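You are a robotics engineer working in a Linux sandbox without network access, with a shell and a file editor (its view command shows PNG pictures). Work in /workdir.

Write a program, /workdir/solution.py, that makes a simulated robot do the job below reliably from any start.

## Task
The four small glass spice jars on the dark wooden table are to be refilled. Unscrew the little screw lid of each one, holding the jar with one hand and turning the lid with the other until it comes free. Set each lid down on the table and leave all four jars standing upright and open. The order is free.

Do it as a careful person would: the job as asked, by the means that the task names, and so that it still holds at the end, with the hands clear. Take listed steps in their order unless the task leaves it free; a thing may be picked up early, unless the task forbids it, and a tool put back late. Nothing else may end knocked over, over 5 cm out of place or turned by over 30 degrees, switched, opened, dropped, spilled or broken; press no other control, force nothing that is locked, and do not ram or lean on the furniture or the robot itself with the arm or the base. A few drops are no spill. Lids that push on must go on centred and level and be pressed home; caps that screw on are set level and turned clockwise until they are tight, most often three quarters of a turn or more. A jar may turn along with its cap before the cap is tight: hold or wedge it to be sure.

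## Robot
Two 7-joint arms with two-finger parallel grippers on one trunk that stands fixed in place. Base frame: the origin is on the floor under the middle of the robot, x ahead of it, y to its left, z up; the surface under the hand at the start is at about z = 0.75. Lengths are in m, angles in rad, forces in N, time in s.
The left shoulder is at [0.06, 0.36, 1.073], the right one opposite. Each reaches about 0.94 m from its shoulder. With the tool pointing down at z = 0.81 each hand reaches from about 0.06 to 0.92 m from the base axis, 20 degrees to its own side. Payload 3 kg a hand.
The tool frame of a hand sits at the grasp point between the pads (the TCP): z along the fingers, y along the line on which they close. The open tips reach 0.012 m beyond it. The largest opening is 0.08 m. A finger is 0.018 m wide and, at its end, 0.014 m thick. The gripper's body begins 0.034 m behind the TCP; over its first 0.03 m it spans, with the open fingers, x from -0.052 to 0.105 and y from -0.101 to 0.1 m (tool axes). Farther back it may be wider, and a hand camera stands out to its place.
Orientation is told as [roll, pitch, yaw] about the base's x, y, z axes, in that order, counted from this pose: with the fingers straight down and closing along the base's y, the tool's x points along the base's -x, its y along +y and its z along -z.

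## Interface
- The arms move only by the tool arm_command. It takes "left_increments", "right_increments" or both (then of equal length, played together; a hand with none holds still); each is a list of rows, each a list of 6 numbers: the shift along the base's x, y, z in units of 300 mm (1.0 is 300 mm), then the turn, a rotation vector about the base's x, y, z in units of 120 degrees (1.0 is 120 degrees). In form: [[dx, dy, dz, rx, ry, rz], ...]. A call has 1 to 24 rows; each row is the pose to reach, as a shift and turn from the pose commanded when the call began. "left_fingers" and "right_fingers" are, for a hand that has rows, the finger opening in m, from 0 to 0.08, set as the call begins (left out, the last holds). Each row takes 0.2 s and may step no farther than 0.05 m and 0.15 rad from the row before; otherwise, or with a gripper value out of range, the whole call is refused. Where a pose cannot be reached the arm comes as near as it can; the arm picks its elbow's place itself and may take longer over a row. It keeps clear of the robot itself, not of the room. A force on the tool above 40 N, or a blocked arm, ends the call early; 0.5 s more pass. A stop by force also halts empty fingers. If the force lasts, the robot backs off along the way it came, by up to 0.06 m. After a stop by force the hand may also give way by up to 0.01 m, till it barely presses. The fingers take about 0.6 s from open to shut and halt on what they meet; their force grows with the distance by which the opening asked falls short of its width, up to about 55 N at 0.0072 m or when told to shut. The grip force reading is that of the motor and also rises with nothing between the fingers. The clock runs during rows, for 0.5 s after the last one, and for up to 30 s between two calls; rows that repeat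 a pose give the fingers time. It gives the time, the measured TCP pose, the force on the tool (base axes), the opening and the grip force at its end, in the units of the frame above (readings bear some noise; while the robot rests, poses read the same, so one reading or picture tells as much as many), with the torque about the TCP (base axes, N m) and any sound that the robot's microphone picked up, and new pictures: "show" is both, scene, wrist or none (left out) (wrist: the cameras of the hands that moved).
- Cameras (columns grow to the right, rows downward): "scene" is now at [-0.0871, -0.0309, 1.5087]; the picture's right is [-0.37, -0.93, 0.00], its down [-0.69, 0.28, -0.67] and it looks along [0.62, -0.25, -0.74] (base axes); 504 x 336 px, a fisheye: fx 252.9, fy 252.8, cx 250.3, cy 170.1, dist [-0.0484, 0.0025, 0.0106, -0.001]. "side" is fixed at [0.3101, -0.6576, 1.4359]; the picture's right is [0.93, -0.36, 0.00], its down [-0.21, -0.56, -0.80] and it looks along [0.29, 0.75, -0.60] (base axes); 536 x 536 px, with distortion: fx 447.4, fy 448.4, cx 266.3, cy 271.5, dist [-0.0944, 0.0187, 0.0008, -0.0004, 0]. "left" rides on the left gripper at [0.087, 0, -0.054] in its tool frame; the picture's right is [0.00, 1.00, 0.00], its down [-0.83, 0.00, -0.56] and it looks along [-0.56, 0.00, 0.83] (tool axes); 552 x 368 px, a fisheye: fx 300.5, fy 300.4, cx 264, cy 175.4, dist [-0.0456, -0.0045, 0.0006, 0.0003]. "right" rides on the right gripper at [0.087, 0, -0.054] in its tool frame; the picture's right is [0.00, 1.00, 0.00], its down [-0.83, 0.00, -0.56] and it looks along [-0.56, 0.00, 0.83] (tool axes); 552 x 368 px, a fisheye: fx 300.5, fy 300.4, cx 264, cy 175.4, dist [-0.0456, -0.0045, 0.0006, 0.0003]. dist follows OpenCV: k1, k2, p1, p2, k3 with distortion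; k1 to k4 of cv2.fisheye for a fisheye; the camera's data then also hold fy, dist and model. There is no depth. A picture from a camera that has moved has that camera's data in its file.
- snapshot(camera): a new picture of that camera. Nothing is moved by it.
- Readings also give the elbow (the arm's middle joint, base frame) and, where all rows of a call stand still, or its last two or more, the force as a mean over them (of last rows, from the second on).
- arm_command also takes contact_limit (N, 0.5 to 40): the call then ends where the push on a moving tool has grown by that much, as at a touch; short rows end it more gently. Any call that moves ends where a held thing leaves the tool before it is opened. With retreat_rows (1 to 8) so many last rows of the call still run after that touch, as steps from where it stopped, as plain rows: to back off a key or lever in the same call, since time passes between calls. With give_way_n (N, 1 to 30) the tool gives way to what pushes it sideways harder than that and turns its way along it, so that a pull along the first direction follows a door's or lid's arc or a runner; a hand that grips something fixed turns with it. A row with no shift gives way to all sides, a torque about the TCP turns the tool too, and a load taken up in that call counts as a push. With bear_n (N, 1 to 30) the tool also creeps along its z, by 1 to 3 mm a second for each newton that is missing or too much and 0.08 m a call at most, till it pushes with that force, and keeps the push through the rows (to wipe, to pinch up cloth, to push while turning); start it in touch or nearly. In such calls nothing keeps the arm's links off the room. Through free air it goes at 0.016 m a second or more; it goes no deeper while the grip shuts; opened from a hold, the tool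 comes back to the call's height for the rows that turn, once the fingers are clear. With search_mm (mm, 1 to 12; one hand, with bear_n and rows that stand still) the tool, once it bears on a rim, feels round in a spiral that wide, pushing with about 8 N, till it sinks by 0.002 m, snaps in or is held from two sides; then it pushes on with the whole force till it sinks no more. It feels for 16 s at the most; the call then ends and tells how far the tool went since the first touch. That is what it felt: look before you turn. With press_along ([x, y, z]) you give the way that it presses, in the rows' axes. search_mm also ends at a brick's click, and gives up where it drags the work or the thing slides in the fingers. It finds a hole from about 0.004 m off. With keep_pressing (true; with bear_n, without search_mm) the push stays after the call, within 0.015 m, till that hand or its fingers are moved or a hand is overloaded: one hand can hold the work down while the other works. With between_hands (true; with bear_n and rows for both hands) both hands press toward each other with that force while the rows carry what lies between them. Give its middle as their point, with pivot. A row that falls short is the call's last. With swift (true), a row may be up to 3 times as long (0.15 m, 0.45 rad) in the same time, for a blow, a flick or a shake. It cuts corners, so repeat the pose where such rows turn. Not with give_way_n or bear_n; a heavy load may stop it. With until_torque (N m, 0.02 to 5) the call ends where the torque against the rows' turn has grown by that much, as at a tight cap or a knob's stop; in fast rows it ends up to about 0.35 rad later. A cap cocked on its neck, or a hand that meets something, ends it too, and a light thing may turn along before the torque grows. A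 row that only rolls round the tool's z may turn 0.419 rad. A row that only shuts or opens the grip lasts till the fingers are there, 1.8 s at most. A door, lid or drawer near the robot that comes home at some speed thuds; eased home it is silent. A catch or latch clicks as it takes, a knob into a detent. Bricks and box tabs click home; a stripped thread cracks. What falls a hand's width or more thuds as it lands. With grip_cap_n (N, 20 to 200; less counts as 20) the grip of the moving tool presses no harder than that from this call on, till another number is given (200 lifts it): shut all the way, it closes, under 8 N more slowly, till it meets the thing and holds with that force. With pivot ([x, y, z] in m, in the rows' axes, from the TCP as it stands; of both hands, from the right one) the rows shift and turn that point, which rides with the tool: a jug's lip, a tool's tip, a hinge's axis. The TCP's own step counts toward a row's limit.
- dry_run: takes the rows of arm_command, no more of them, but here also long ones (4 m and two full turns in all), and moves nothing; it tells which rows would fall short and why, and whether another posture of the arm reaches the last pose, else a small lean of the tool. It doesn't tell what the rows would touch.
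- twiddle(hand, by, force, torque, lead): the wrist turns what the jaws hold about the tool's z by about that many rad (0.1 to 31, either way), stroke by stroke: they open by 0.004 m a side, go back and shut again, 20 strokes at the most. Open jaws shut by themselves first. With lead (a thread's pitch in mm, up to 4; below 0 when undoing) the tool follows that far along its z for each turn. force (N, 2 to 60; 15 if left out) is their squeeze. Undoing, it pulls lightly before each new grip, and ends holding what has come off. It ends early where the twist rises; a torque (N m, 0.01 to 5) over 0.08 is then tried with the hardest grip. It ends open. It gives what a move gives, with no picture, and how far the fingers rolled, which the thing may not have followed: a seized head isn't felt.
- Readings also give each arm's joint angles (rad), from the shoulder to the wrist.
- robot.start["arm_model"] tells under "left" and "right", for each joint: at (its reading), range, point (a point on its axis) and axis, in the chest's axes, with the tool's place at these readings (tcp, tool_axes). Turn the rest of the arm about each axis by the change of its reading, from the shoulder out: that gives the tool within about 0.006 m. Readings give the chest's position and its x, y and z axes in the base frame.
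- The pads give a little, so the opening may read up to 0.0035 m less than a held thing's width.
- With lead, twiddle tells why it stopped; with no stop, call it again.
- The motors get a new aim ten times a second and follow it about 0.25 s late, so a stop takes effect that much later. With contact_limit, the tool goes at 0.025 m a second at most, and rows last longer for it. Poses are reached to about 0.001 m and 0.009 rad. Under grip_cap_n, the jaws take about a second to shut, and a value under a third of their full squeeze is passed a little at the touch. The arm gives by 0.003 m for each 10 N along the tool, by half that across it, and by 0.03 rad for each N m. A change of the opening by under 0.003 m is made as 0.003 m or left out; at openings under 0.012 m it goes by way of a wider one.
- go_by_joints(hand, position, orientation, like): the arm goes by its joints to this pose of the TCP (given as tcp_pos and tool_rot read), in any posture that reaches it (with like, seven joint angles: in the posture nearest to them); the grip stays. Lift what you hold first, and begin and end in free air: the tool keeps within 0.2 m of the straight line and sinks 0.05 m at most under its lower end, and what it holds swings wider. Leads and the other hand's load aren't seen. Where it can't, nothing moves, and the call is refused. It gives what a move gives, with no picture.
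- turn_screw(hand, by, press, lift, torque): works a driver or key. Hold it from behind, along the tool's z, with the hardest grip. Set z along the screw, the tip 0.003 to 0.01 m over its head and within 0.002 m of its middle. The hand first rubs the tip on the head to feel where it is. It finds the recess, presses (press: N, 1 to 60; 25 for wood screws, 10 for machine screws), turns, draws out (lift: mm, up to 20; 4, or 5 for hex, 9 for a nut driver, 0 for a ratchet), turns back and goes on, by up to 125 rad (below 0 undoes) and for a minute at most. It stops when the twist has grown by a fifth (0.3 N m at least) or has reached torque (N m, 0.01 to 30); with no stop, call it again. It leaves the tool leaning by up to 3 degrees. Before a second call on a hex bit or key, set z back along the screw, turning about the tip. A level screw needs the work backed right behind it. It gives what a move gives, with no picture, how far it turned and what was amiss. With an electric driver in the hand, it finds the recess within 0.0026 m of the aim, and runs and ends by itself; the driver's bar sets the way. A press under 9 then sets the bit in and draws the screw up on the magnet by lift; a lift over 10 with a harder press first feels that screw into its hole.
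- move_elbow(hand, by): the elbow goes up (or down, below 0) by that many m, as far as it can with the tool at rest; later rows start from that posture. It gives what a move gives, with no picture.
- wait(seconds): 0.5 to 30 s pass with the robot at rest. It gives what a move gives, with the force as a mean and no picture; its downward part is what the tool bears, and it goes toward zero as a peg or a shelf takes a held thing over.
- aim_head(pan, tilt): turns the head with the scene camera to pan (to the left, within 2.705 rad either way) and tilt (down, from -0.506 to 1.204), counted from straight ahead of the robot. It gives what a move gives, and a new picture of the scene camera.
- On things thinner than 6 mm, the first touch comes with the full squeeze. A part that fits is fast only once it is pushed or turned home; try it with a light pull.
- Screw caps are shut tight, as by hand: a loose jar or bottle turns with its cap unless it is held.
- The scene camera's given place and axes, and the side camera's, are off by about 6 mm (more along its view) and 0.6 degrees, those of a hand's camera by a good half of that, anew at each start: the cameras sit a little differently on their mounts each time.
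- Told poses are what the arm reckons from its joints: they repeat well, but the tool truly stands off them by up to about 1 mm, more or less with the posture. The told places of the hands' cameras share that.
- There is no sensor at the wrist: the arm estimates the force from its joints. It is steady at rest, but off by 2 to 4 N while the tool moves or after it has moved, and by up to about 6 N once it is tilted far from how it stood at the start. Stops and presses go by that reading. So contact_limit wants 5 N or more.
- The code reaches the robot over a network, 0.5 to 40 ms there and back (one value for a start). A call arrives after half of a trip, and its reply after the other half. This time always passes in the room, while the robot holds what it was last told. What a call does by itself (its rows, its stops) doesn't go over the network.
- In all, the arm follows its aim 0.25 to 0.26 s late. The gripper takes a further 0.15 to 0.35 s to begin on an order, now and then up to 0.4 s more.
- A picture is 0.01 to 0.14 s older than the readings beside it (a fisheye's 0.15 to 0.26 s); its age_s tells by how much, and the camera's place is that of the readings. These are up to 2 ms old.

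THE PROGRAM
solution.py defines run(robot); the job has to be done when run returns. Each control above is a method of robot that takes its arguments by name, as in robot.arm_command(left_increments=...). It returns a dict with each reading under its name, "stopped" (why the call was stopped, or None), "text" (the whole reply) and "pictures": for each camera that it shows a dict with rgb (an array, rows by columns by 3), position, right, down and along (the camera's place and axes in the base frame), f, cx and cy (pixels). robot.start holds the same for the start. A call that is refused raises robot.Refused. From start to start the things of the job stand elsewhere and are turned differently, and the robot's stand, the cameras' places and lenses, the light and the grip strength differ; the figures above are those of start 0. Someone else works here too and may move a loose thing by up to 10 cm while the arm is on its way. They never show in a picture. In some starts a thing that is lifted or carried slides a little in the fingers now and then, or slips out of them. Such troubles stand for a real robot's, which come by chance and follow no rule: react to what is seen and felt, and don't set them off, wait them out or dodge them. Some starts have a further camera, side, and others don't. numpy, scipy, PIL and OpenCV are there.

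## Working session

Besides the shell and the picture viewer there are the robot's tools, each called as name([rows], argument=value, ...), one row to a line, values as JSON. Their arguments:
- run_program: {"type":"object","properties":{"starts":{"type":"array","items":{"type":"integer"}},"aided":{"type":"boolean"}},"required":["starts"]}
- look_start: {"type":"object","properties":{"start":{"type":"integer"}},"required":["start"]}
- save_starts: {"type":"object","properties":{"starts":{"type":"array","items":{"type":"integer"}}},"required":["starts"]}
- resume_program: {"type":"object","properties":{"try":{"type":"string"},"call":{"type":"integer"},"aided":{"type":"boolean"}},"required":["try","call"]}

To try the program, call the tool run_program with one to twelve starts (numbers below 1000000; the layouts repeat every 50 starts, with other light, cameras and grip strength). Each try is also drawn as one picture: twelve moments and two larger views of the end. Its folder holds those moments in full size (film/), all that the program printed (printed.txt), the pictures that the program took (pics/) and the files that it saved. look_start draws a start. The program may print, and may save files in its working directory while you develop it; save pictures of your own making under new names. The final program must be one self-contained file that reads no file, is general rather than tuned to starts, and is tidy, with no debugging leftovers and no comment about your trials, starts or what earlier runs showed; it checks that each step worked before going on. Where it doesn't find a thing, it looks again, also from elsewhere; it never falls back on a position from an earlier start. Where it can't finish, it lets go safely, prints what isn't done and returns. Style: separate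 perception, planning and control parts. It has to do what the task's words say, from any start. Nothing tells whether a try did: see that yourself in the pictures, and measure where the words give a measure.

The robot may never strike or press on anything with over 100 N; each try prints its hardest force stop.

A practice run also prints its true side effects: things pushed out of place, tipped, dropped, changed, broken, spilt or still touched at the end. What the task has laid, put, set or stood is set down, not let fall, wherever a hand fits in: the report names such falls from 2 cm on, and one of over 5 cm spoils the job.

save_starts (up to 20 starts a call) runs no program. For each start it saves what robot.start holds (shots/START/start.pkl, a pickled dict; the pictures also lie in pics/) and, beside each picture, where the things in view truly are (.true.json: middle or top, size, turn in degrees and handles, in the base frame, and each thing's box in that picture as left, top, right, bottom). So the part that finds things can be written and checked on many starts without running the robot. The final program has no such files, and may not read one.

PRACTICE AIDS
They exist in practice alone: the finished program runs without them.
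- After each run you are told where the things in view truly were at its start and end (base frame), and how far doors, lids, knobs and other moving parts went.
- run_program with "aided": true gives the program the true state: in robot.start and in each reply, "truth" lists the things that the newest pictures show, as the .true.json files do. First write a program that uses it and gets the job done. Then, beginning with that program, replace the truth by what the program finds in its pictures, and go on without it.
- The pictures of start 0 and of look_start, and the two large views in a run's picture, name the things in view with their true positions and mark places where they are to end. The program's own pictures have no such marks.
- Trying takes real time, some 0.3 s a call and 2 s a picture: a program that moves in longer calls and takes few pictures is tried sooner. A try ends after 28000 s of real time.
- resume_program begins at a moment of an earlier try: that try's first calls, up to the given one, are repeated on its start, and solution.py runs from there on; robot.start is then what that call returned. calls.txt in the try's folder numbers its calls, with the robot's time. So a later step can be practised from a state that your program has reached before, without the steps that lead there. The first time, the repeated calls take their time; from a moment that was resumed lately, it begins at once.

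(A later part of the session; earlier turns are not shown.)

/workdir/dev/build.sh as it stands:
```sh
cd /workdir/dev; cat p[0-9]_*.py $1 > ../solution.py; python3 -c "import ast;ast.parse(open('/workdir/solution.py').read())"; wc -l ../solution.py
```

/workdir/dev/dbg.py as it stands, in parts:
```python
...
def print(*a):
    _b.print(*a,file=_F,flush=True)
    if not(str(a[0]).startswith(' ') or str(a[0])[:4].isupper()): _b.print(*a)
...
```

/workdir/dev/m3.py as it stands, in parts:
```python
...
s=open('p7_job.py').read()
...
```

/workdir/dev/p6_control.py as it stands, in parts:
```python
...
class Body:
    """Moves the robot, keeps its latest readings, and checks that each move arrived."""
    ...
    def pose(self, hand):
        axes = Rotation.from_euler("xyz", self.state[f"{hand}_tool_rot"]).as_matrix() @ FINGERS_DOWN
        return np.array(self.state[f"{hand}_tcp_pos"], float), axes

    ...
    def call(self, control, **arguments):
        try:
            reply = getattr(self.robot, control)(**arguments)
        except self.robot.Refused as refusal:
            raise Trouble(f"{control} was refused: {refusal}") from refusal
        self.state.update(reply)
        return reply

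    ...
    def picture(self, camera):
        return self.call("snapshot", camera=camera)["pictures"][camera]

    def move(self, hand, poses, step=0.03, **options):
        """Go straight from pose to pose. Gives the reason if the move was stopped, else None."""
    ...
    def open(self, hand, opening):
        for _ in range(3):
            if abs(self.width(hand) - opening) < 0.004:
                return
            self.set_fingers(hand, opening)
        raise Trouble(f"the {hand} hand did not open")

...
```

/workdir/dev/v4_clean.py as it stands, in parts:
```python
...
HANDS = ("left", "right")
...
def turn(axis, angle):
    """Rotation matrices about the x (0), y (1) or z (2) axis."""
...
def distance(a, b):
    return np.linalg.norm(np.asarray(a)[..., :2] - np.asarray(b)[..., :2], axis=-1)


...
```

```bash
cd /workdir && cat dev/dbg.py; ls -t dev/*.py | head -20; cat dev/e10.py | head -80
```

```text
# ---- development logging only ----
import pickle as _pk
_LOG=[]
import builtins as _b
_F=open('trace.txt','w')
def print(*a):
    _b.print(*a,file=_F,flush=True)
    if not(str(a[0]).startswith(' ') or str(a[0])[:4].isupper()): _b.print(*a)
_call=Body.call
def _r(a,n=4): return np.round(np.array(a,float),n).tolist()
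def _logged(self,control,**a):
    rep=_call(self,control,**a)
    if control=='snapshot':
        _LOG.append(dict(tag=_TAG[-1],pictures=rep['pictures'],truth=rep.get('truth'),state={k:v for k,v in self.state.items() if k not in('pictures','truth','text')}))
        if rep.get('truth') and a['camera']=='scene': print('    truth',[(t['name'][0],t['centre'],t['tilt']) for t in rep['truth'] if t['name'] in('lid','spice jar')])
        return rep
    if control=='wait': return rep
    h=a.get('hand') or ('left' if 'left_increments' in a else 'right'); s=self.state; o=OTHER[h]
    print(f"    t={s['time']:.1f} {_TAG[-1]} {control[:3]} {h[0]} p={s[h+'_tcp_pos']} F={s[h+'_force']} Tz={s[h+'_ft_torque'][2]} w={s[h+'_gripper_width']} oF={s[o+'_force']} ow={s[o+'_gripper_width']}",rep.get('stopped') or '',[l for l in rep['text'].split('\n') if 'sound' in l or 'hear' in l or 'short' in l] or '')
    return rep
Body.call=_logged
_TAG=['-']
def _wrap(name,before=None,after=None):
    f=getattr(Job,name)
    def g(self,*a,**k):
        _TAG.append(name)
        if before: print(name.upper(),before(self,*a))
        try: r=f(self,*a,**k)
        finally: _TAG.pop()
        if after: print(name.upper(),after(self,r,*a))
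        return r
    setattr(Job,name,g)
_wrap('survey',after=lambda s,r,*a:f"t={s.body.state['time']:.0f} P{_r(s.table.pumpkin[:,:3],2)} "+' '.join(f"{t.kind.name[0].upper()}{_r(t.place,3)}{len(t.track)}:{clarity(t.track):.2f}" for t in s.inventory.things))
_wrap('sight',after=lambda s,r,h,t,*a:f"{h} {t.kind.name} {_r(r.place())} d={_r(1000*(r.place()-t.place),1)} q={r.quality:.2f}")
_wrap('open_jar',before=lambda s,j,p:f"{_r(j.place,3)} holder {p.holder.hand} {p.heading}")
_wrap('transfer',before=lambda s,j,p:f"{p.reach.hand} {j.kind.name} lift {p.lift} {_r(p.route[0],3)} -> {_r(p.route[-1],3)} z-axis {_r(p.reach.poses[0][1][:,2],2)}")
_wrap('lid_lifts',after=lambda s,r,*a:r)
for _n in ('hold_jar','unscrew','lay_lid_down','calibrate','rest','carry'): _wrap(_n)
_run=run
def run(robot):
    try: _run(robot)
    finally:
        _pk.dump(_LOG,open('log.pkl','wb')); _F.close()
_sbp=shifted_between_pads
def shifted_between_pads(before,after,g):
    column, row = np.rint(before.project(g)).astype(int)
    first, second = (cv2.GaussianBlur(np.log(view.rgb + 8.0), (0, 0), 1.0) for view in (before, after))
    m = cv2.matchTemplate(second[row - 95:row + 40, column - 70:column + 70], first[row - 85:row + 30, column - 40:column + 40], cv2.TM_CCOEFF_NORMED)
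    r=_sbp(before,after,g)
    print('SHIFT',r,(int(column),int(row)),int(m.max(0).argmax()-30),round(float(m.max()),3),round(float(m[10,30]),3),'alt',round(float(max(m[:,:26].max(),m[:,35:].max())),3))
    return r
dev/v4_clean.py
dev/p6_control.py
dev/p7_job.py
dev/m7.py
dev/e8.py
dev/v3_clean.py
dev/p2_lids.py
dev/m6.py
dev/cl3.py
dev/m5.py
dev/p0_head.py
dev/m4.py
dev/m3.py
dev/e10.py
dev/cl2.py
dev/dbg.py
dev/m2.py
dev/xb.py
dev/m1.py
dev/cl.py

class X:
    def __init__(s,robot):
        s.b=Body(robot); b=s.b
        s.h=min(HANDS,key=lambda h:b.pose(h)[0][2]); s.p,s.a=b.aims[s.h]; s.show('start')
    def show(s,tag):
        b,h=s.b,s.h; st=b.state
        r=b.call("snapshot",camera=h)
        tr=[t for t in (r.get('truth') or []) if t['name']=='spice jar' and distance(t['centre'],s.p)<0.06]
        p,a=b.pose(h)
        rel=[(np.round(1000*(np.array(t['centre'])-at_height(s.p,0.8))@s.a).tolist(),t['tilt'],t.get('turn',t.get('yaw'))) for t in tr]
        print(f"{tag:12s} hand",np.round(1000*(p-s.p)@s.a,1).tolist(),'F',st[h+'_force'],'w',st[h+'_gripper_width'],'jar',rel)
    def open(s,w,**k): s.b.move(s.h,[s.b.aims[s.h]],**{s.h+'_fingers':w},**k); s.show(f'fingers {w}')
    def to(s,x=0,y=0,z=0,step=0.004,**k):
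        s.b.move(s.h,[(s.p+s.a@np.array([x,y,z])/1000,s.a)],step,**k); s.show(f'to {x},{y},{z}')
    def wait(s,t): s.b.call('wait',seconds=t); s.show(f'wait {t}')
    def tilt(s,roll=0,pitch=0,yaw=0,x=0,y=0,z=0):
        r=np.radians
        s.b.move(s.h,[(s.p+s.a@np.array([x,y,z])/1000,s.a@turn(2,r(roll))@turn(1,r(pitch))@turn(0,r(yaw)))],0.004); s.show(f'r{roll} p{pitch} y{yaw} x{x}')
def run(robot):
    x=X(robot); b=x.b; h=x.h; o=OTHER[h]
    x.open(0.048); x.open(0.055); x.open(0,grip_cap_n=25)
    heading=np.degrees(np.arctan2(x.a[1,2],x.a[0,2]))
    xy=(x.p-0.002*x.a[:,2])[:2]
    poses=turn_poses(xy,heading)
    class R:
        def admits(s,arm,path,opening=0.08):
            sp=arm.spheres(path,opening)[:,Arm.MOVING]
            return gaps_between(sp,b.arms[h].spheres(b.joints(h),0.043)[0]).min()>-0.003 and (sp[...,2]-sp[...,3]).min()>0.8
    pl=Planner(b.arms,{k:b.joints(k) for k in HANDS})
    r=pl.reach(o,poses,R(),LID_OPENING)
    b.swing(o,r.poses[0],r.postures[0]); b.go(o,[poses[1]],0.02); b.feel_way(o,[(poses[2][0]-0.003*UP,poses[2][1])])
    b.set_fingers(o,0.0,200); print(b.width(o)); x.show('held')
    for w in (0.046,0.05,0.054,0.058,0.064):
        x.open(w); print('   ',b.force(o),b.width(o))
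    b.open(o,b.width(o)+0.006); x.show('o1'); b.open(o,0.056); x.show('o2')
```

```bash
cd /workdir && cat > dev/pm.py <<'E'
import sys
from PIL import Image, ImageDraw
d=sys.argv[1]; nc=int(sys.argv[2]); fs=sys.argv[3:]
w,h=552,368
W=Image.new('RGB',(nc*w,h*((len(fs)+nc-1)//nc)))
for i,f in enumerate(fs):
    im=Image.open(f'/workdir/runs/{d}/pics/{f}.png').convert('RGB').resize((w,h)); ImageDraw.Draw(im).text((4,4),f,fill='yellow')
    W.paste(im,((i%nc)*w,(i//nc)*h))
W.save('/workdir/dev/t.png')
E
python3 dev/pm.py 054_start745 3 365_right 372_right 374_right 381_right 386_right 393_right 395_right 397_right 404_right; cp dev/t.png dev/t1.png; python3 dev/pm.py 054_start717 3 110_right 119_right 121_right 123_right 126_right 128_right 130_right 186_right 191_right
```

```text
(no output)
```

View /workdir/dev/t1.png

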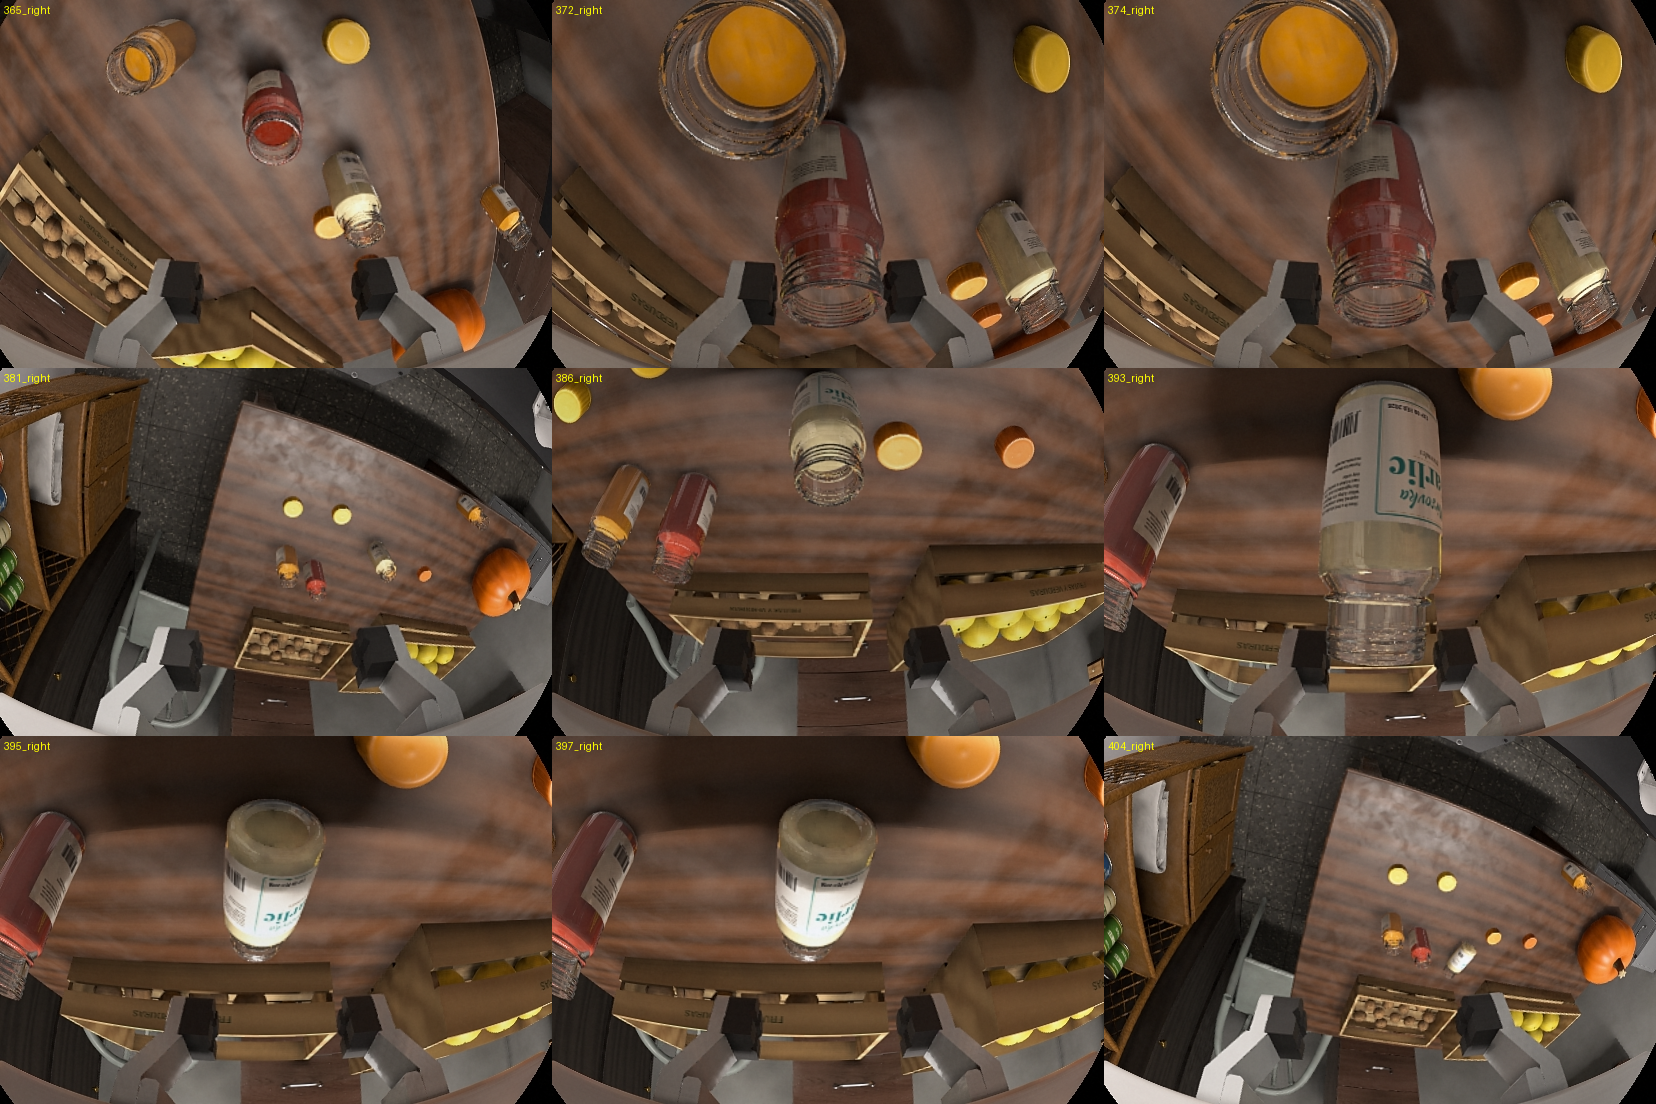

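View /workdir/dev/t.png

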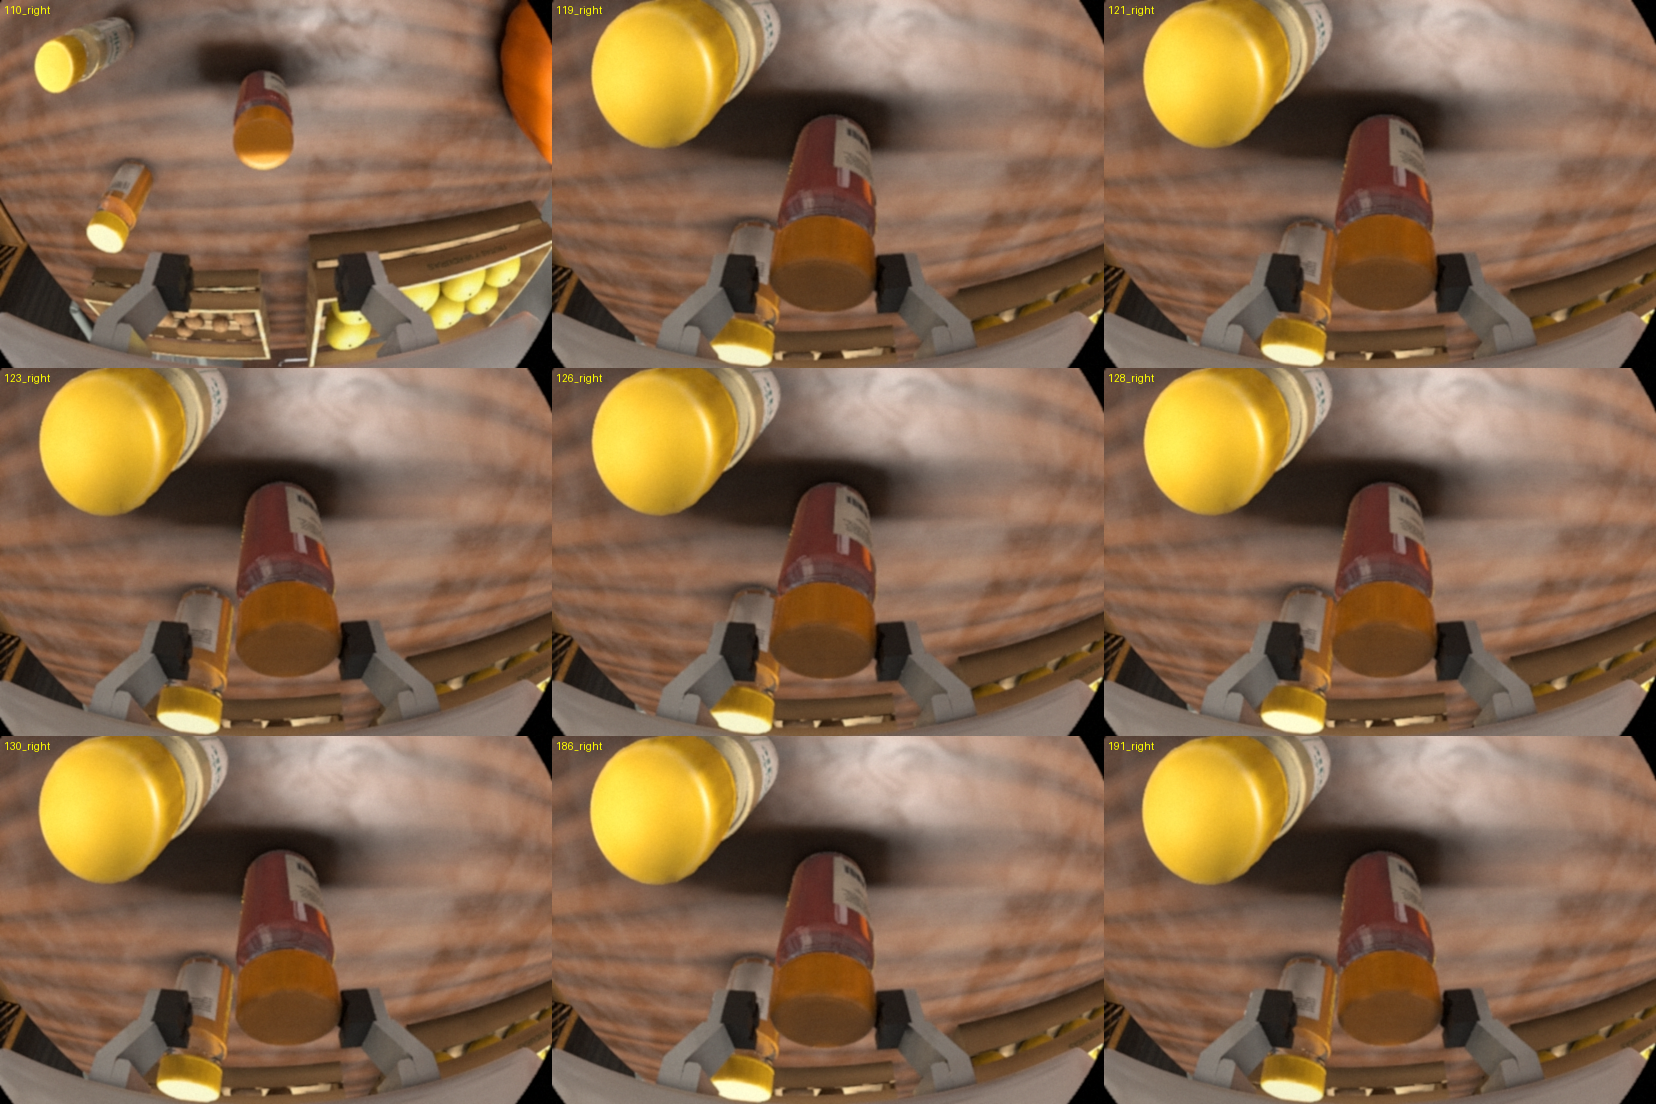

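```bash
cd /workdir && for f in xb m1 m2 m3 m4 m5 m6 m7 cl3; do echo "#### $f"; cat dev/$f.py | cut -c1-220 | tail -22; done
```

```text
#### xb

class X:
    def __init__(s,robot):
        s.b=Body(robot); b=s.b
        s.h=min(HANDS,key=lambda h:b.pose(h)[0][2]); s.p,s.a=b.aims[s.h]; s.show('start')
    def show(s,tag):
        b,h=s.b,s.h; st=b.state
        r=b.call("snapshot",camera=h)
        tr=[t for t in (r.get('truth') or []) if t['name']=='spice jar' and distance(t['centre'],s.p)<0.06]
        p,a=b.pose(h)
        rel=[(np.round(1000*(np.array(t['centre'])-at_height(s.p,0.8))@s.a).tolist(),t['tilt'],t.get('turn',t.get('yaw'))) for t in tr]
        print(f"{tag:12s} hand",np.round(1000*(p-s.p)@s.a,1).tolist(),'F',st[h+'_force'],'w',st[h+'_gripper_width'],'jar',rel)
    def open(s,w,**k): s.b.move(s.h,[s.b.aims[s.h]],**{s.h+'_fingers':w},**k); s.show(f'fingers {w}')
    def to(s,x=0,y=0,z=0,step=0.004,**k):
        s.b.move(s.h,[(s.p+s.a@np.array([x,y,z])/1000,s.a)],step,**k); s.show(f'to {x},{y},{z}')
    def wait(s,t): s.b.call('wait',seconds=t); s.show(f'wait {t}')
    def tilt(s,roll=0,pitch=0,yaw=0,x=0,y=0,z=0):
        r=np.radians
        s.b.move(s.h,[(s.p+s.a@np.array([x,y,z])/1000,s.a@turn(2,r(roll))@turn(1,r(pitch))@turn(0,r(yaw)))],0.004); s.show(f'r{roll} p{pitch} y{yaw} x{x}')
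#### m1
''',''))
sub('p7_job.py',('''    @contextlib.contextmanager
    def at_work(''','''    def let_go(self, hand):
        """Open in two small stages. A thing that still moves in the second clings to a pad; a gentle grip frees it."""
        width = self.body.width(hand)
        for _ in range(self.MOST_RELEASES):
            self.body.open(hand, width + 0.006)
            before = self.view(hand)
            self.body.open(hand, width + 0.013)
            if not shifted_between_pads(before, self.view(hand), self.body.pose(hand)[0]):
                return
            self.body.set_fingers(hand, 0.0, gently=True)

    @contextlib.contextmanager
    def at_work('''),('''            self.body.let_go(hand)
''','''            if any(self.body.holds(hand, radius) for radius in (NECK_RADIUS, LID_RADIUS, JAR_RADIUS)):
                self.let_go(hand)
            self.body.open(hand, opening)
'''),('''    MOST_STROKES = 12
''','''    MOST_STROKES = 12
    MOST_RELEASES = 8
'''))
#### m2
from ed import sub
sub('p6_control.py',('''    def set_fingers(self, hand, opening, gently=False):
        self.move(hand, [self.aims[hand]], grip_cap_n=20 if gently else 200, **{f"{hand}_fingers": opening})
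''','''    def set_fingers(self, hand, opening, force=FULL_GRIP):
        self.move(hand, [self.aims[hand]], grip_cap_n=force, **{f"{hand}_fingers": opening})
'''),('''    def grip(self, hand, radius):
        self.set_fingers(hand, 0.0)
        if self.width(hand) > 2 * radius + 0.001:
            self.set_fingers(hand, 0.0)
''','''    def grip(self, hand, radius, force=LIGHT_GRIP):
        self.set_fingers(hand, 0.0, force)
        if self.width(hand) > 2 * radius + 0.001:
            self.set_fingers(hand, 0.0, force)
'''),('''class Trouble(Exception):''','''LIGHT_GRIP, FULL_GRIP = 25.0, 200.0


class Trouble(Exception):'''))
sub('p7_job.py',('''self.body.set_fingers(hand, 0.0, gently=True)''','''self.body.set_fingers(hand, 0.0, LIGHT_GRIP)'''),
('''self.body.grip(hand, LID_RADIUS)''','''self.body.grip(hand, LID_RADIUS, FULL_GRIP)'''))
#### m3
        try:
            step(*arguments)
            went_through = True
        except Trouble as trouble:
            print(f"Looking again, because {trouble}.")
        self.survey()
        return went_through
'''),
('''    except Trouble as trouble:
        print(f"Stopped, because {trouble}.")
    shortfalls = "; ".join(job.shortfalls())
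''','''    except (Trouble, Snag) as trouble:
        reasons.append(f"the work was stopped, because {trouble}")
    shortfalls = "; ".join([*reasons, *job.shortfalls()])
'''),('''    job = Job(robot)
''','''    job, reasons = Job(robot), []
'''),('MOST_RELEASES = 8','MOST_RELEASES = 10'))
sub('p6_control.py',('''def persistently(''','''class Snag(Exception):
    """A thing does not come off a pad, so the hand must not be moved."""


def persistently('''))
#### m4
from ed import sub
sub('p7_job.py',('''        place, _ = fit_jar([self.view(holder)], self.body.pose(holder)[0], 0.01)
''','''        place = self.body.pose(holder)[0] - 0.003 * direction(plan.heading)
'''),('''self.body.set_fingers(holder, HOLD_OPENING)''','''self.body.set_fingers(holder, FULL_OPENING)'''),('seconds=8.0','seconds=10.0'))
sub('p0_head.py',('''they can, and is put back at the end. The table is surveyed after every step, so that a thing
that was moved is found again, and a lid that fell is taken up and set down properly.
''','''they can, and is put back at the end. A hand leaves only once its camera shows that what it
held stays behind. The table is surveyed after every step, so that a thing that was moved is
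found again, and a lid that fell is taken up and set down properly.
'''))
#### m5
from ed import sub
sub('p7_job.py',('''            if get_help and release % 3 == 2:
''','''            if self.body.width(hand) < 2 * NECK_RADIUS - 0.006:
                return
            if get_help and release % 3 == 2:
'''),('''            if any(self.body.holds(hand, radius) for radius in (NECK_RADIUS, LID_RADIUS, JAR_RADIUS)):
''','''            if self.body.width(hand) < 2 * JAR_RADIUS + 0.004:
'''),('"""Let go of a thing. If it clings','"""Let go of whatever is held. If it clings'))
sub('p2_lids.py',('''    match = cv2.matchTemplate(second[row - 95:row + 40, column - 70:column + 70],
                              first[row - 85:row + 30, column - 40:column + 40], cv2.TM_CCOEFF_NORMED)
    return abs(match.max(0).argmax() - match.shape[1] // 2) > 3
''','''    misfit = 1 - cv2.matchTemplate(second[row - 95:row + 40, column - 70:column + 70],
                                   first[row - 85:row + 30, column - 40:column + 40], cv2.TM_CCOEFF_NORMED).max(0)
    in_place = np.abs(np.arange(len(misfit)) - len(misfit) // 2) <= 3
    return bool(misfit[in_place].min() > 1.25 * misfit[~in_place].min())
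'''))
#### m6
from ed import sub
sub('p2_lids.py',('''    misfit = 1 - cv2.matchTemplate(second[row - 95:row + 40, column - 70:column + 70],
                                   first[row - 85:row + 30, column - 40:column + 40], cv2.TM_CCOEFF_NORMED).max(0)
    in_place = np.abs(np.arange(len(misfit)) - len(misfit) // 2) <= 3
    return bool(misfit[in_place].min() > 1.25 * misfit[~in_place].min())
''','''    match = cv2.matchTemplate(second[row - 95:row + 40, column - 70:column + 70],
                              first[row - 85:row + 30, column - 40:column + 40], cv2.TM_CCOEFF_NORMED).max(0)
    return abs(match.argmax() - len(match) // 2) > 3
'''))
#### m7
from ed import sub
sub('p7_job.py',('self.body.grip(hand, JAR_RADIUS)','self.body.grip(hand, JAR_RADIUS, FULL_GRIP)'),
('self.body.grip(hand, thing.kind.grip_radius)','self.body.grip(hand, thing.kind.grip_radius, LIGHT_GRIP)'))
sub('p6_control.py',('def grip(self, hand, radius, force=LIGHT_GRIP)','def grip(self, hand, radius, force)'))
#### cl3
import sys,glob,pickle,numpy as np,cv2
sys.path.insert(0,'/workdir')
from solution import *
def ratio(a,b,row=299,column=264):
    first, second = (cv2.GaussianBlur(np.log(np.float32(v) + 8.0), (0, 0), 1.0) for v in (a,b))
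    m = 1 - cv2.matchTemplate(second[row - 95:row + 40, column - 70:column + 70],first[row - 85:row + 30, column - 40:column + 40], cv2.TM_CCOEFF_NORMED).max(0)
    i=np.abs(np.arange(len(m))-len(m)//2)<=3
    return round(float(m[i].min()/m[~i].min()),2)
for d in ('031','032','034','035','036','044'):
    d=glob.glob('/workdir/runs/'+d+'*')[0]
    lines=[l for l in open(d+'/printed.txt') if ' hand ' in l]
    fs=sorted(glob.glob(d+'/pics/*.png'))[-len(lines):]
    print(d[-12:],[(lines[i-1].split('jar')[1].split(',')[1]+'>'+lines[i].split('jar')[1].split(',')[1],ratio(cv2.imread(fs[i-1]),cv2.imread(fs[i]))) for i in range(1,len(lines)) if lines[i].startswith('fingers 0.05') an
r=[]
for d in sorted(glob.glob('/workdir/runs/040*')):
    L=pickle.load(open(d+'/log.pkl','rb'))
    for a,b in zip(L,L[1:]):
        (ca,pa),(cb,pb)=list(a['pictures'].items())[0],list(b['pictures'].items())[0]
        if ca==cb and ca!='scene' and 0.005<b['state'][ca+'_gripper_width']-a['state'][ca+'_gripper_width']<0.009 and b['state']['time']-a['state']['time']<2:
            r.append(ratio(pa['rgb'],pb['rgb']))
print(sorted(r))
```

```bash
cd /workdir && mkdir -p dev/bak4 && cp dev/p[0-9]_*.py dev/bak4/ && cat > dev/xc.py <<'E'

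class X:
    def __init__(s,robot):
        s.b=Body(robot); b=s.b
        s.h=min(HANDS,key=lambda h:b.pose(h)[0][2]); s.p,s.a=b.aims[s.h]; print(s.h,'axes',np.round(s.a,2).tolist(), robot.start.get('stopped')); s.show('start')
    def show(s,tag):
        b,h=s.b,s.h; st=b.state
        r=b.call("snapshot",camera=h)
        p,a=b.pose(h)
        tr=[t for t in (r.get('truth') or []) if t['name']=='spice jar' and distance(t['centre'],p)<0.065]
        rel=[(t['centre'],t['tilt'],t.get('turn',t.get('yaw'))) for t in tr]
        print(f"{tag:14s} hand",np.round(p,4).tolist(),'F',st[h+'_force'],'T',st[h+'_ft_torque'],'w',st[h+'_gripper_width'],'jar',rel)
    def open(s,w,**k): s.b.move(s.h,[s.b.aims[s.h]],**{s.h+'_fingers':w},**k); s.show(f'fingers {w}')
    def to(s,x=0,y=0,z=0,step=0.004,**k):
        r=s.b.move(s.h,[(s.p+s.a@np.array([x,y,z])/1000,s.a)],step,**k); s.show(f'to {x},{y},{z} {"STOP" if r else ""}')
    def wait(s,t): s.b.call('wait',seconds=t); s.show(f'wait {t}')
    def tilt(s,roll=0,pitch=0,yaw=0,x=0,y=0,z=0):
        r=np.radians
        s.b.move(s.h,[(s.p+s.a@np.array([x,y,z])/1000,s.a@turn(2,r(roll))@turn(1,r(pitch))@turn(0,r(yaw)))],0.004); s.show(f'r{roll} p{pitch} y{yaw} x{x}')
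E
cat dev/xc.py > dev/e11.py; cat >> dev/e11.py <<'E'
def run(robot):
    x=X(robot); x.b.picture('scene')
    try: x.b.picture('side')
    except Exception: pass
E
sh dev/build.sh e11.py
```

```text
1659 ../solution.py
```

resume_program(try="054_start745", call=350, aided=true)

```text
start 745: the program ran to its end; ended at 539 s after 3 calls; force stops 0; side effects: spice jar was pushed out of place; spice jar is still touched; picture: runs/055_start745/film.png
truly, at the start (base frame, m): spice jar middle [0.41, 0.162, 0.8], turned -117.0 degrees; spice jar middle [0.672, -0.194, 0.8], turned 68.0 degrees; spice jar middle [0.691, -0.121, 0.8], turned 84.0 degrees; spice jar middle [0.8, 0.016, 0.8], turned -130.0 degrees; lid middle [0.672, -0.194, 0.844], turned 68.0 degrees; lid middle [0.691, -0.121, 0.844], turned 84.0 degrees; lid middle [0.41, 0.162, 0.844], turned -117.0 degrees; pumpkin middle [0.54, 0.445, 0.837], turned -89.0 degrees; lid middle [0.8, 0.016, 0.844], turned -130.0 degrees; walnut middle [0.896, -0.133, 0.771], turned -179.0 degrees; quince middle [0.888, 0.207, 0.795], turned -172.0 degrees; walnut middle [0.952, -0.148, 0.771], turned -170.0 degrees; walnut middle [0.932, -0.103, 0.771], turned 29.0 degrees; quince middle [0.885, 0.303, 0.797], turned -156.0 degrees
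truly, at the end (base frame, m): spice jar middle [0.408, 0.162, 0.8], turned -119.0 degrees; spice jar middle [0.671, -0.193, 0.8], turned 75.0 degrees; spice jar middle [0.691, -0.121, 0.8], turned 83.0 degrees; spice jar middle [0.598, 0.002, 0.806], turned -130.0 degrees; lid middle [0.638, 0.063, 0.759], turned 3.0 degrees; lid middle [0.543, -0.12, 0.759], turned 110.0 degrees; lid middle [0.622, 0.179, 0.759], turned -156.0 degrees; lid middle [0.56, -0.221, 0.759], turned 72.0 degrees; walnut middle [0.895, -0.05, 0.772], turned -97.0 degrees; walnut middle [0.915, -0.008, 0.771], turned -77.0 degrees; walnut middle [0.896, -0.133, 0.771], turned -179.0 degrees; walnut middle [0.937, -0.053, 0.771], turned -170.0 degrees; quince middle [0.888, 0.207, 0.795], turned -172.0 degrees; walnut middle [0.932, -0.103, 0.771], turned 29.0 degrees; walnut middle [0.909, -0.179, 0.771], turned 30.0 degrees; walnut middle [0.959, 0.037, 0.772], turned 69.0 degrees
right axes [[-0.94, -0.0, 0.34], [-0.0, 1.0, -0.0], [-0.34, -0.0, -0.94]] None
start          hand [0.5999, 0.0023, 0.8531] F [2.1, 0.7, -1.6] T [-0.27, 0.17, 0.22] w 0.0329 jar [([0.598, 0.002, 0.806], 1, -130.0)]
```

resume_program(try="054_start745", call=351, aided=true)

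```text
start 745: the program ran to its end; ended at 542 s after 3 calls; force stops 0; side effects: spice jar was pushed out of place; spice jar is still touched; picture: runs/056_start745/film.png
truly, at the start (base frame, m): spice jar middle [0.41, 0.162, 0.8], turned -117.0 degrees; spice jar middle [0.672, -0.194, 0.8], turned 68.0 degrees; spice jar middle [0.691, -0.121, 0.8], turned 84.0 degrees; spice jar middle [0.8, 0.016, 0.8], turned -130.0 degrees; lid middle [0.672, -0.194, 0.844], turned 68.0 degrees; lid middle [0.691, -0.121, 0.844], turned 84.0 degrees; lid middle [0.41, 0.162, 0.844], turned -117.0 degrees; pumpkin middle [0.54, 0.445, 0.837], turned -89.0 degrees; lid middle [0.8, 0.016, 0.844], turned -130.0 degrees; walnut middle [0.896, -0.133, 0.771], turned -179.0 degrees; quince middle [0.888, 0.207, 0.795], turned -172.0 degrees; walnut middle [0.952, -0.148, 0.771], turned -170.0 degrees; walnut middle [0.932, -0.103, 0.771], turned 29.0 degrees; quince middle [0.885, 0.303, 0.797], turned -156.0 degrees
truly, at the end (base frame, m): spice jar middle [0.408, 0.162, 0.8], turned -119.0 degrees; spice jar middle [0.671, -0.193, 0.8], turned 75.0 degrees; spice jar middle [0.691, -0.121, 0.8], turned 83.0 degrees; spice jar middle [0.68, 0.012, 0.803], turned -134.0 degrees; lid middle [0.638, 0.063, 0.759], turned 3.0 degrees; lid middle [0.622, 0.179, 0.759], turned -156.0 degrees; lid middle [0.543, -0.12, 0.759], turned 110.0 degrees; walnut middle [0.895, -0.05, 0.772], turned -97.0 degrees; walnut middle [0.915, -0.008, 0.771], turned -77.0 degrees; walnut middle [0.896, -0.133, 0.771], turned -179.0 degrees; walnut middle [0.937, -0.053, 0.771], turned -170.0 degrees; walnut middle [0.932, -0.103, 0.771], turned 29.0 degrees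; walnut middle [0.959, 0.037, 0.772], turned 69.0 degrees; quince middle [0.888, 0.207, 0.795], turned -172.0 degrees; walnut crate middle [0.958, -0.069, 0.785], turned -89.0 degrees; lid middle [0.56, -0.221, 0.759], turned 72.0 degrees
right axes [[-0.94, -0.0, 0.34], [-0.0, 1.0, 0.0], [-0.34, 0.0, -0.94]] None
start          hand [0.6977, 0.0103, 0.8536] F [2.1, 0.6, -1.8] T [-0.22, 0.15, 0.05] w 0.0325 jar [([0.68, 0.012, 0.803], 19, -134.0)]
```

resume_program(try="054_start745", call=352, aided=true)

```text
start 745: the program ran to its end; ended at 543 s after 3 calls; force stops 0; side effects: spice jar was pushed out of place; spice jar is still touched; picture: runs/057_start745/film.png
truly, at the start (base frame, m): spice jar middle [0.41, 0.162, 0.8], turned -117.0 degrees; spice jar middle [0.672, -0.194, 0.8], turned 68.0 degrees; spice jar middle [0.691, -0.121, 0.8], turned 84.0 degrees; spice jar middle [0.8, 0.016, 0.8], turned -130.0 degrees; lid middle [0.672, -0.194, 0.844], turned 68.0 degrees; lid middle [0.691, -0.121, 0.844], turned 84.0 degrees; lid middle [0.41, 0.162, 0.844], turned -117.0 degrees; pumpkin middle [0.54, 0.445, 0.837], turned -89.0 degrees; lid middle [0.8, 0.016, 0.844], turned -130.0 degrees; walnut middle [0.896, -0.133, 0.771], turned -179.0 degrees; quince middle [0.888, 0.207, 0.795], turned -172.0 degrees; walnut middle [0.952, -0.148, 0.771], turned -170.0 degrees; walnut middle [0.932, -0.103, 0.771], turned 29.0 degrees; quince middle [0.885, 0.303, 0.797], turned -156.0 degrees
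truly, at the end (base frame, m): spice jar middle [0.408, 0.162, 0.8], turned -119.0 degrees; spice jar middle [0.671, -0.193, 0.8], turned 75.0 degrees; spice jar middle [0.691, -0.121, 0.8], turned 83.0 degrees; spice jar middle [0.679, 0.012, 0.802], turned -134.0 degrees; lid middle [0.638, 0.063, 0.759], turned 3.0 degrees; lid middle [0.622, 0.179, 0.759], turned -156.0 degrees; walnut middle [0.895, -0.05, 0.772], turned -97.0 degrees; lid middle [0.543, -0.12, 0.759], turned 110.0 degrees; walnut middle [0.915, -0.008, 0.771], turned -77.0 degrees; walnut middle [0.896, -0.133, 0.771], turned -179.0 degrees; walnut middle [0.937, -0.053, 0.771], turned -170.0 degrees; walnut middle [0.932, -0.103, 0.771], turned 29.0 degrees; walnut middle [0.959, 0.037, 0.772], turned 69.0 degrees; quince middle [0.888, 0.207, 0.795], turned -172.0 degrees; walnut crate middle [0.958, -0.069, 0.785], turned -89.0 degrees; lid middle [0.56, -0.221, 0.759], turned 72.0 degrees
right axes [[-0.94, -0.0, 0.34], [-0.0, 1.0, 0.0], [-0.34, 0.0, -0.94]] stopped in row 4 (right hand): the force on the tool changed by as much as was asked; the commanded pose now lies on the row's line, as far along as the tool got
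start          hand [0.6981, 0.0108, 0.8528] F [0.0, 1.6, -0.3] T [-0.13, 0.08, 0.09] w 0.0322 jar [([0.679, 0.012, 0.802], 20, -134.0)]
```

```bash
cd /workdir && cat dev/slips.py; grep -l "jar slid" runs/*/printed.txt runs/*/trace.txt 2>/dev/null; grep -h "Looking again" runs/*/printed.txt | sed 's/[0-9.]\+/N/g' | sort | uniq -c | sort -rn | head -20; ls runs/*/trace.txt | wc -l; python3 - <<'E'
import glob,re
n=0
for f in sorted(glob.glob('/workdir/runs/*/trace.txt')):
    L=open(f).read().split('\n'); kind=None
    for i,l in enumerate(L):
        if l.startswith('TRANSFER'): kind=l
        if ' carry ' in l and 'force on the tool changed' in l and kind and 'jar' in kind:
            z=eval(re.search(r'p=(\[.*?\])',l).group(1))[2]; n+=1
            if z>0.8478: print(f.split('/')[-2],kind[:40],z,re.search(r'w=\S+',l).group(0))
print(n)
E
```

```text
import re,glob,sys
for f in sorted(glob.glob(f'/workdir/runs/{sys.argv[1]}_*/trace.txt')):
    out=[]; kind=None
    for l in open(f):
        if l.startswith('TRANSFER'):
            kind='S' if 'shut jar' in l else 'O' if 'open jar' in l else 'L'; z0={'S':float(sys.argv[2]),'O':float(sys.argv[3]),'L':0.767}[kind]
            if '-1.0]' not in l: kind+='/'
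        if l.startswith('OPEN_JAR'): kind='l'; z0=0.7645
        m=re.match(r'\s+t=([\d.]+) (transfer|carry|lay_lid_down) arm . p=\[.*?, .*?, (.*?)\]',l)
        if m and 'left the tool' in l: out.append(kind+'OUT')
        elif m and 'force on the tool' in l: out.append('%s%+.0f'%(kind,1000*(float(m[3])-z0)))
    print(f.split('start')[1][:-10],' '.join(out))
     28 Looking again, because TEST DROP N
     12 Looking again, because the left camera shows no lid at [ N -N]N
      8 Looking again, because the lid slid out of the left handN
      6 Looking again, because the right hand did not arrive: stopped in row N (right hand): the force on the tool changed by as much as was asked; the commanded pose now lies on the row's line, as far along as the tool gotN
      4 Looking again, because there is no place for the lidN
      3 Looking again, because the right hand did not arrive: stopped in row N (right hand): the held thing left the tool; the commanded pose is now the measured oneN
      3 Looking again, because the right camera shows no lid at [N N]N
      3 Looking again, because the left hand did not arrive: stopped in row N (left hand): the held thing left the tool; the commanded pose is now the measured oneN
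      3 Looking again, because the left camera does not show the open jar at x = N, y = N
      2 Looking again, because the right camera shows no shut jar at [ N -N]N
      2 Looking again, because the right camera shows no lid at [ N -N]N
      2 Looking again, because the right camera does not show the lid at x = N, y = N
      2 Looking again, because the lid slid out of the right handN
      2 Looking again, because the left hand did not arrive: stopped in row N (left hand): the force on the tool passed its limit at N N (the readings are from after the stop); the commanded pose is now the measured oneN
      2 Looking again, because the left camera shows no lid at [N N]N
      1 Looking again, because the right camera shows no shut jar at [ N -N ]N
      1 Looking again, because the right camera shows no lid at [ N -N  ]N
      1 Looking again, because the right camera does not show the shut jar at x = N, y = N
      1 Looking again, because the left camera shows no shut jar at [ N -N]N
      1 Looking again, because the left camera does not show the lid at x = N, y = N
76
016_start117 TRANSFER left shut jar lift 0.007 [0.504 0.8542 w=0.0384
016_start117 TRANSFER left shut jar lift 0.007 [0.396 0.8543 w=0.0386
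016_start117 TRANSFER right open jar lift 0.007 [0.67 0.854 w=0.0321
016_start117 TRANSFER left open jar lift 0.007 [0.557 0.8514 w=0.0321
016_start117 TRANSFER left open jar lift 0.007 [0.518 0.8547 w=0.0324
016_start118 TRANSFER left open jar lift 0.007 [0.441 0.8547 w=0.033
016_start134 TRANSFER left open jar lift 0.007 [0.601 0.855 w=0.0331
016_start211 TRANSFER right open jar lift 0.007 [0.44 0.8541 w=0.0327
016_start211 TRANSFER right open jar lift 0.007 [0.44 0.8493 w=0.0321
016_start211 TRANSFER right open jar lift 0.007 [0.44 0.8493 w=0.0321
016_start211 TRANSFER right open jar lift 0.007 [0.44 0.8493 w=0.0321
019_start43 TRANSFER right shut jar lift 0.007 [0.83 0.855 w=0.0385
019_start45 TRANSFER right open jar lift 0.007 [0.60 0.8544 w=0.0321
020_start308 TRANSFER right shut jar lift 0.007 [0.63 0.8547 w=0.0384
020_start308 TRANSFER left open jar lift 0.007 [0.474 0.8504 w=0.0321
020_start308 TRANSFER left open jar lift 0.007 [0.474 0.8504 w=0.0321
020_start314 TRANSFER right open jar lift 0.007 [0.52 0.8544 w=0.0329
020_start314 TRANSFER left open jar lift 0.007 [0.52, 0.8543 w=0.0329
024_start322 TRANSFER left open jar lift 0.007 [0.44, 0.8546 w=0.0322
024_start322 TRANSFER left open jar lift 0.007 [0.64, 0.8479 w=0.0329
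024_start327 TRANSFER right open jar lift 0.007 [0.60 0.8508 w=0.032
024_start329 TRANSFER right open jar lift 0.007 [0.72 0.8523 w=0.0322
024_start330 TRANSFER left open jar lift 0.007 [0.64, 0.8497 w=0.0321
024_start330 TRANSFER left open jar lift 0.007 [0.64, 0.8494 w=0.0321
025_start338 TRANSFER left open jar lift 0.007 [0.642 0.8542 w=0.0326
025_start339 TRANSFER right shut jar lift 0.007 [0.71 0.8543 w=0.0383
040_start534 TRANSFER left open jar lift 0.007 [0.68, 0.8556 w=0.0327
040_start534 TRANSFER left open jar lift 0.007 [0.705 0.8539 w=0.0304
040_start539 TRANSFER left open jar lift 0.007 [0.603 0.8546 w=0.0321
292
```

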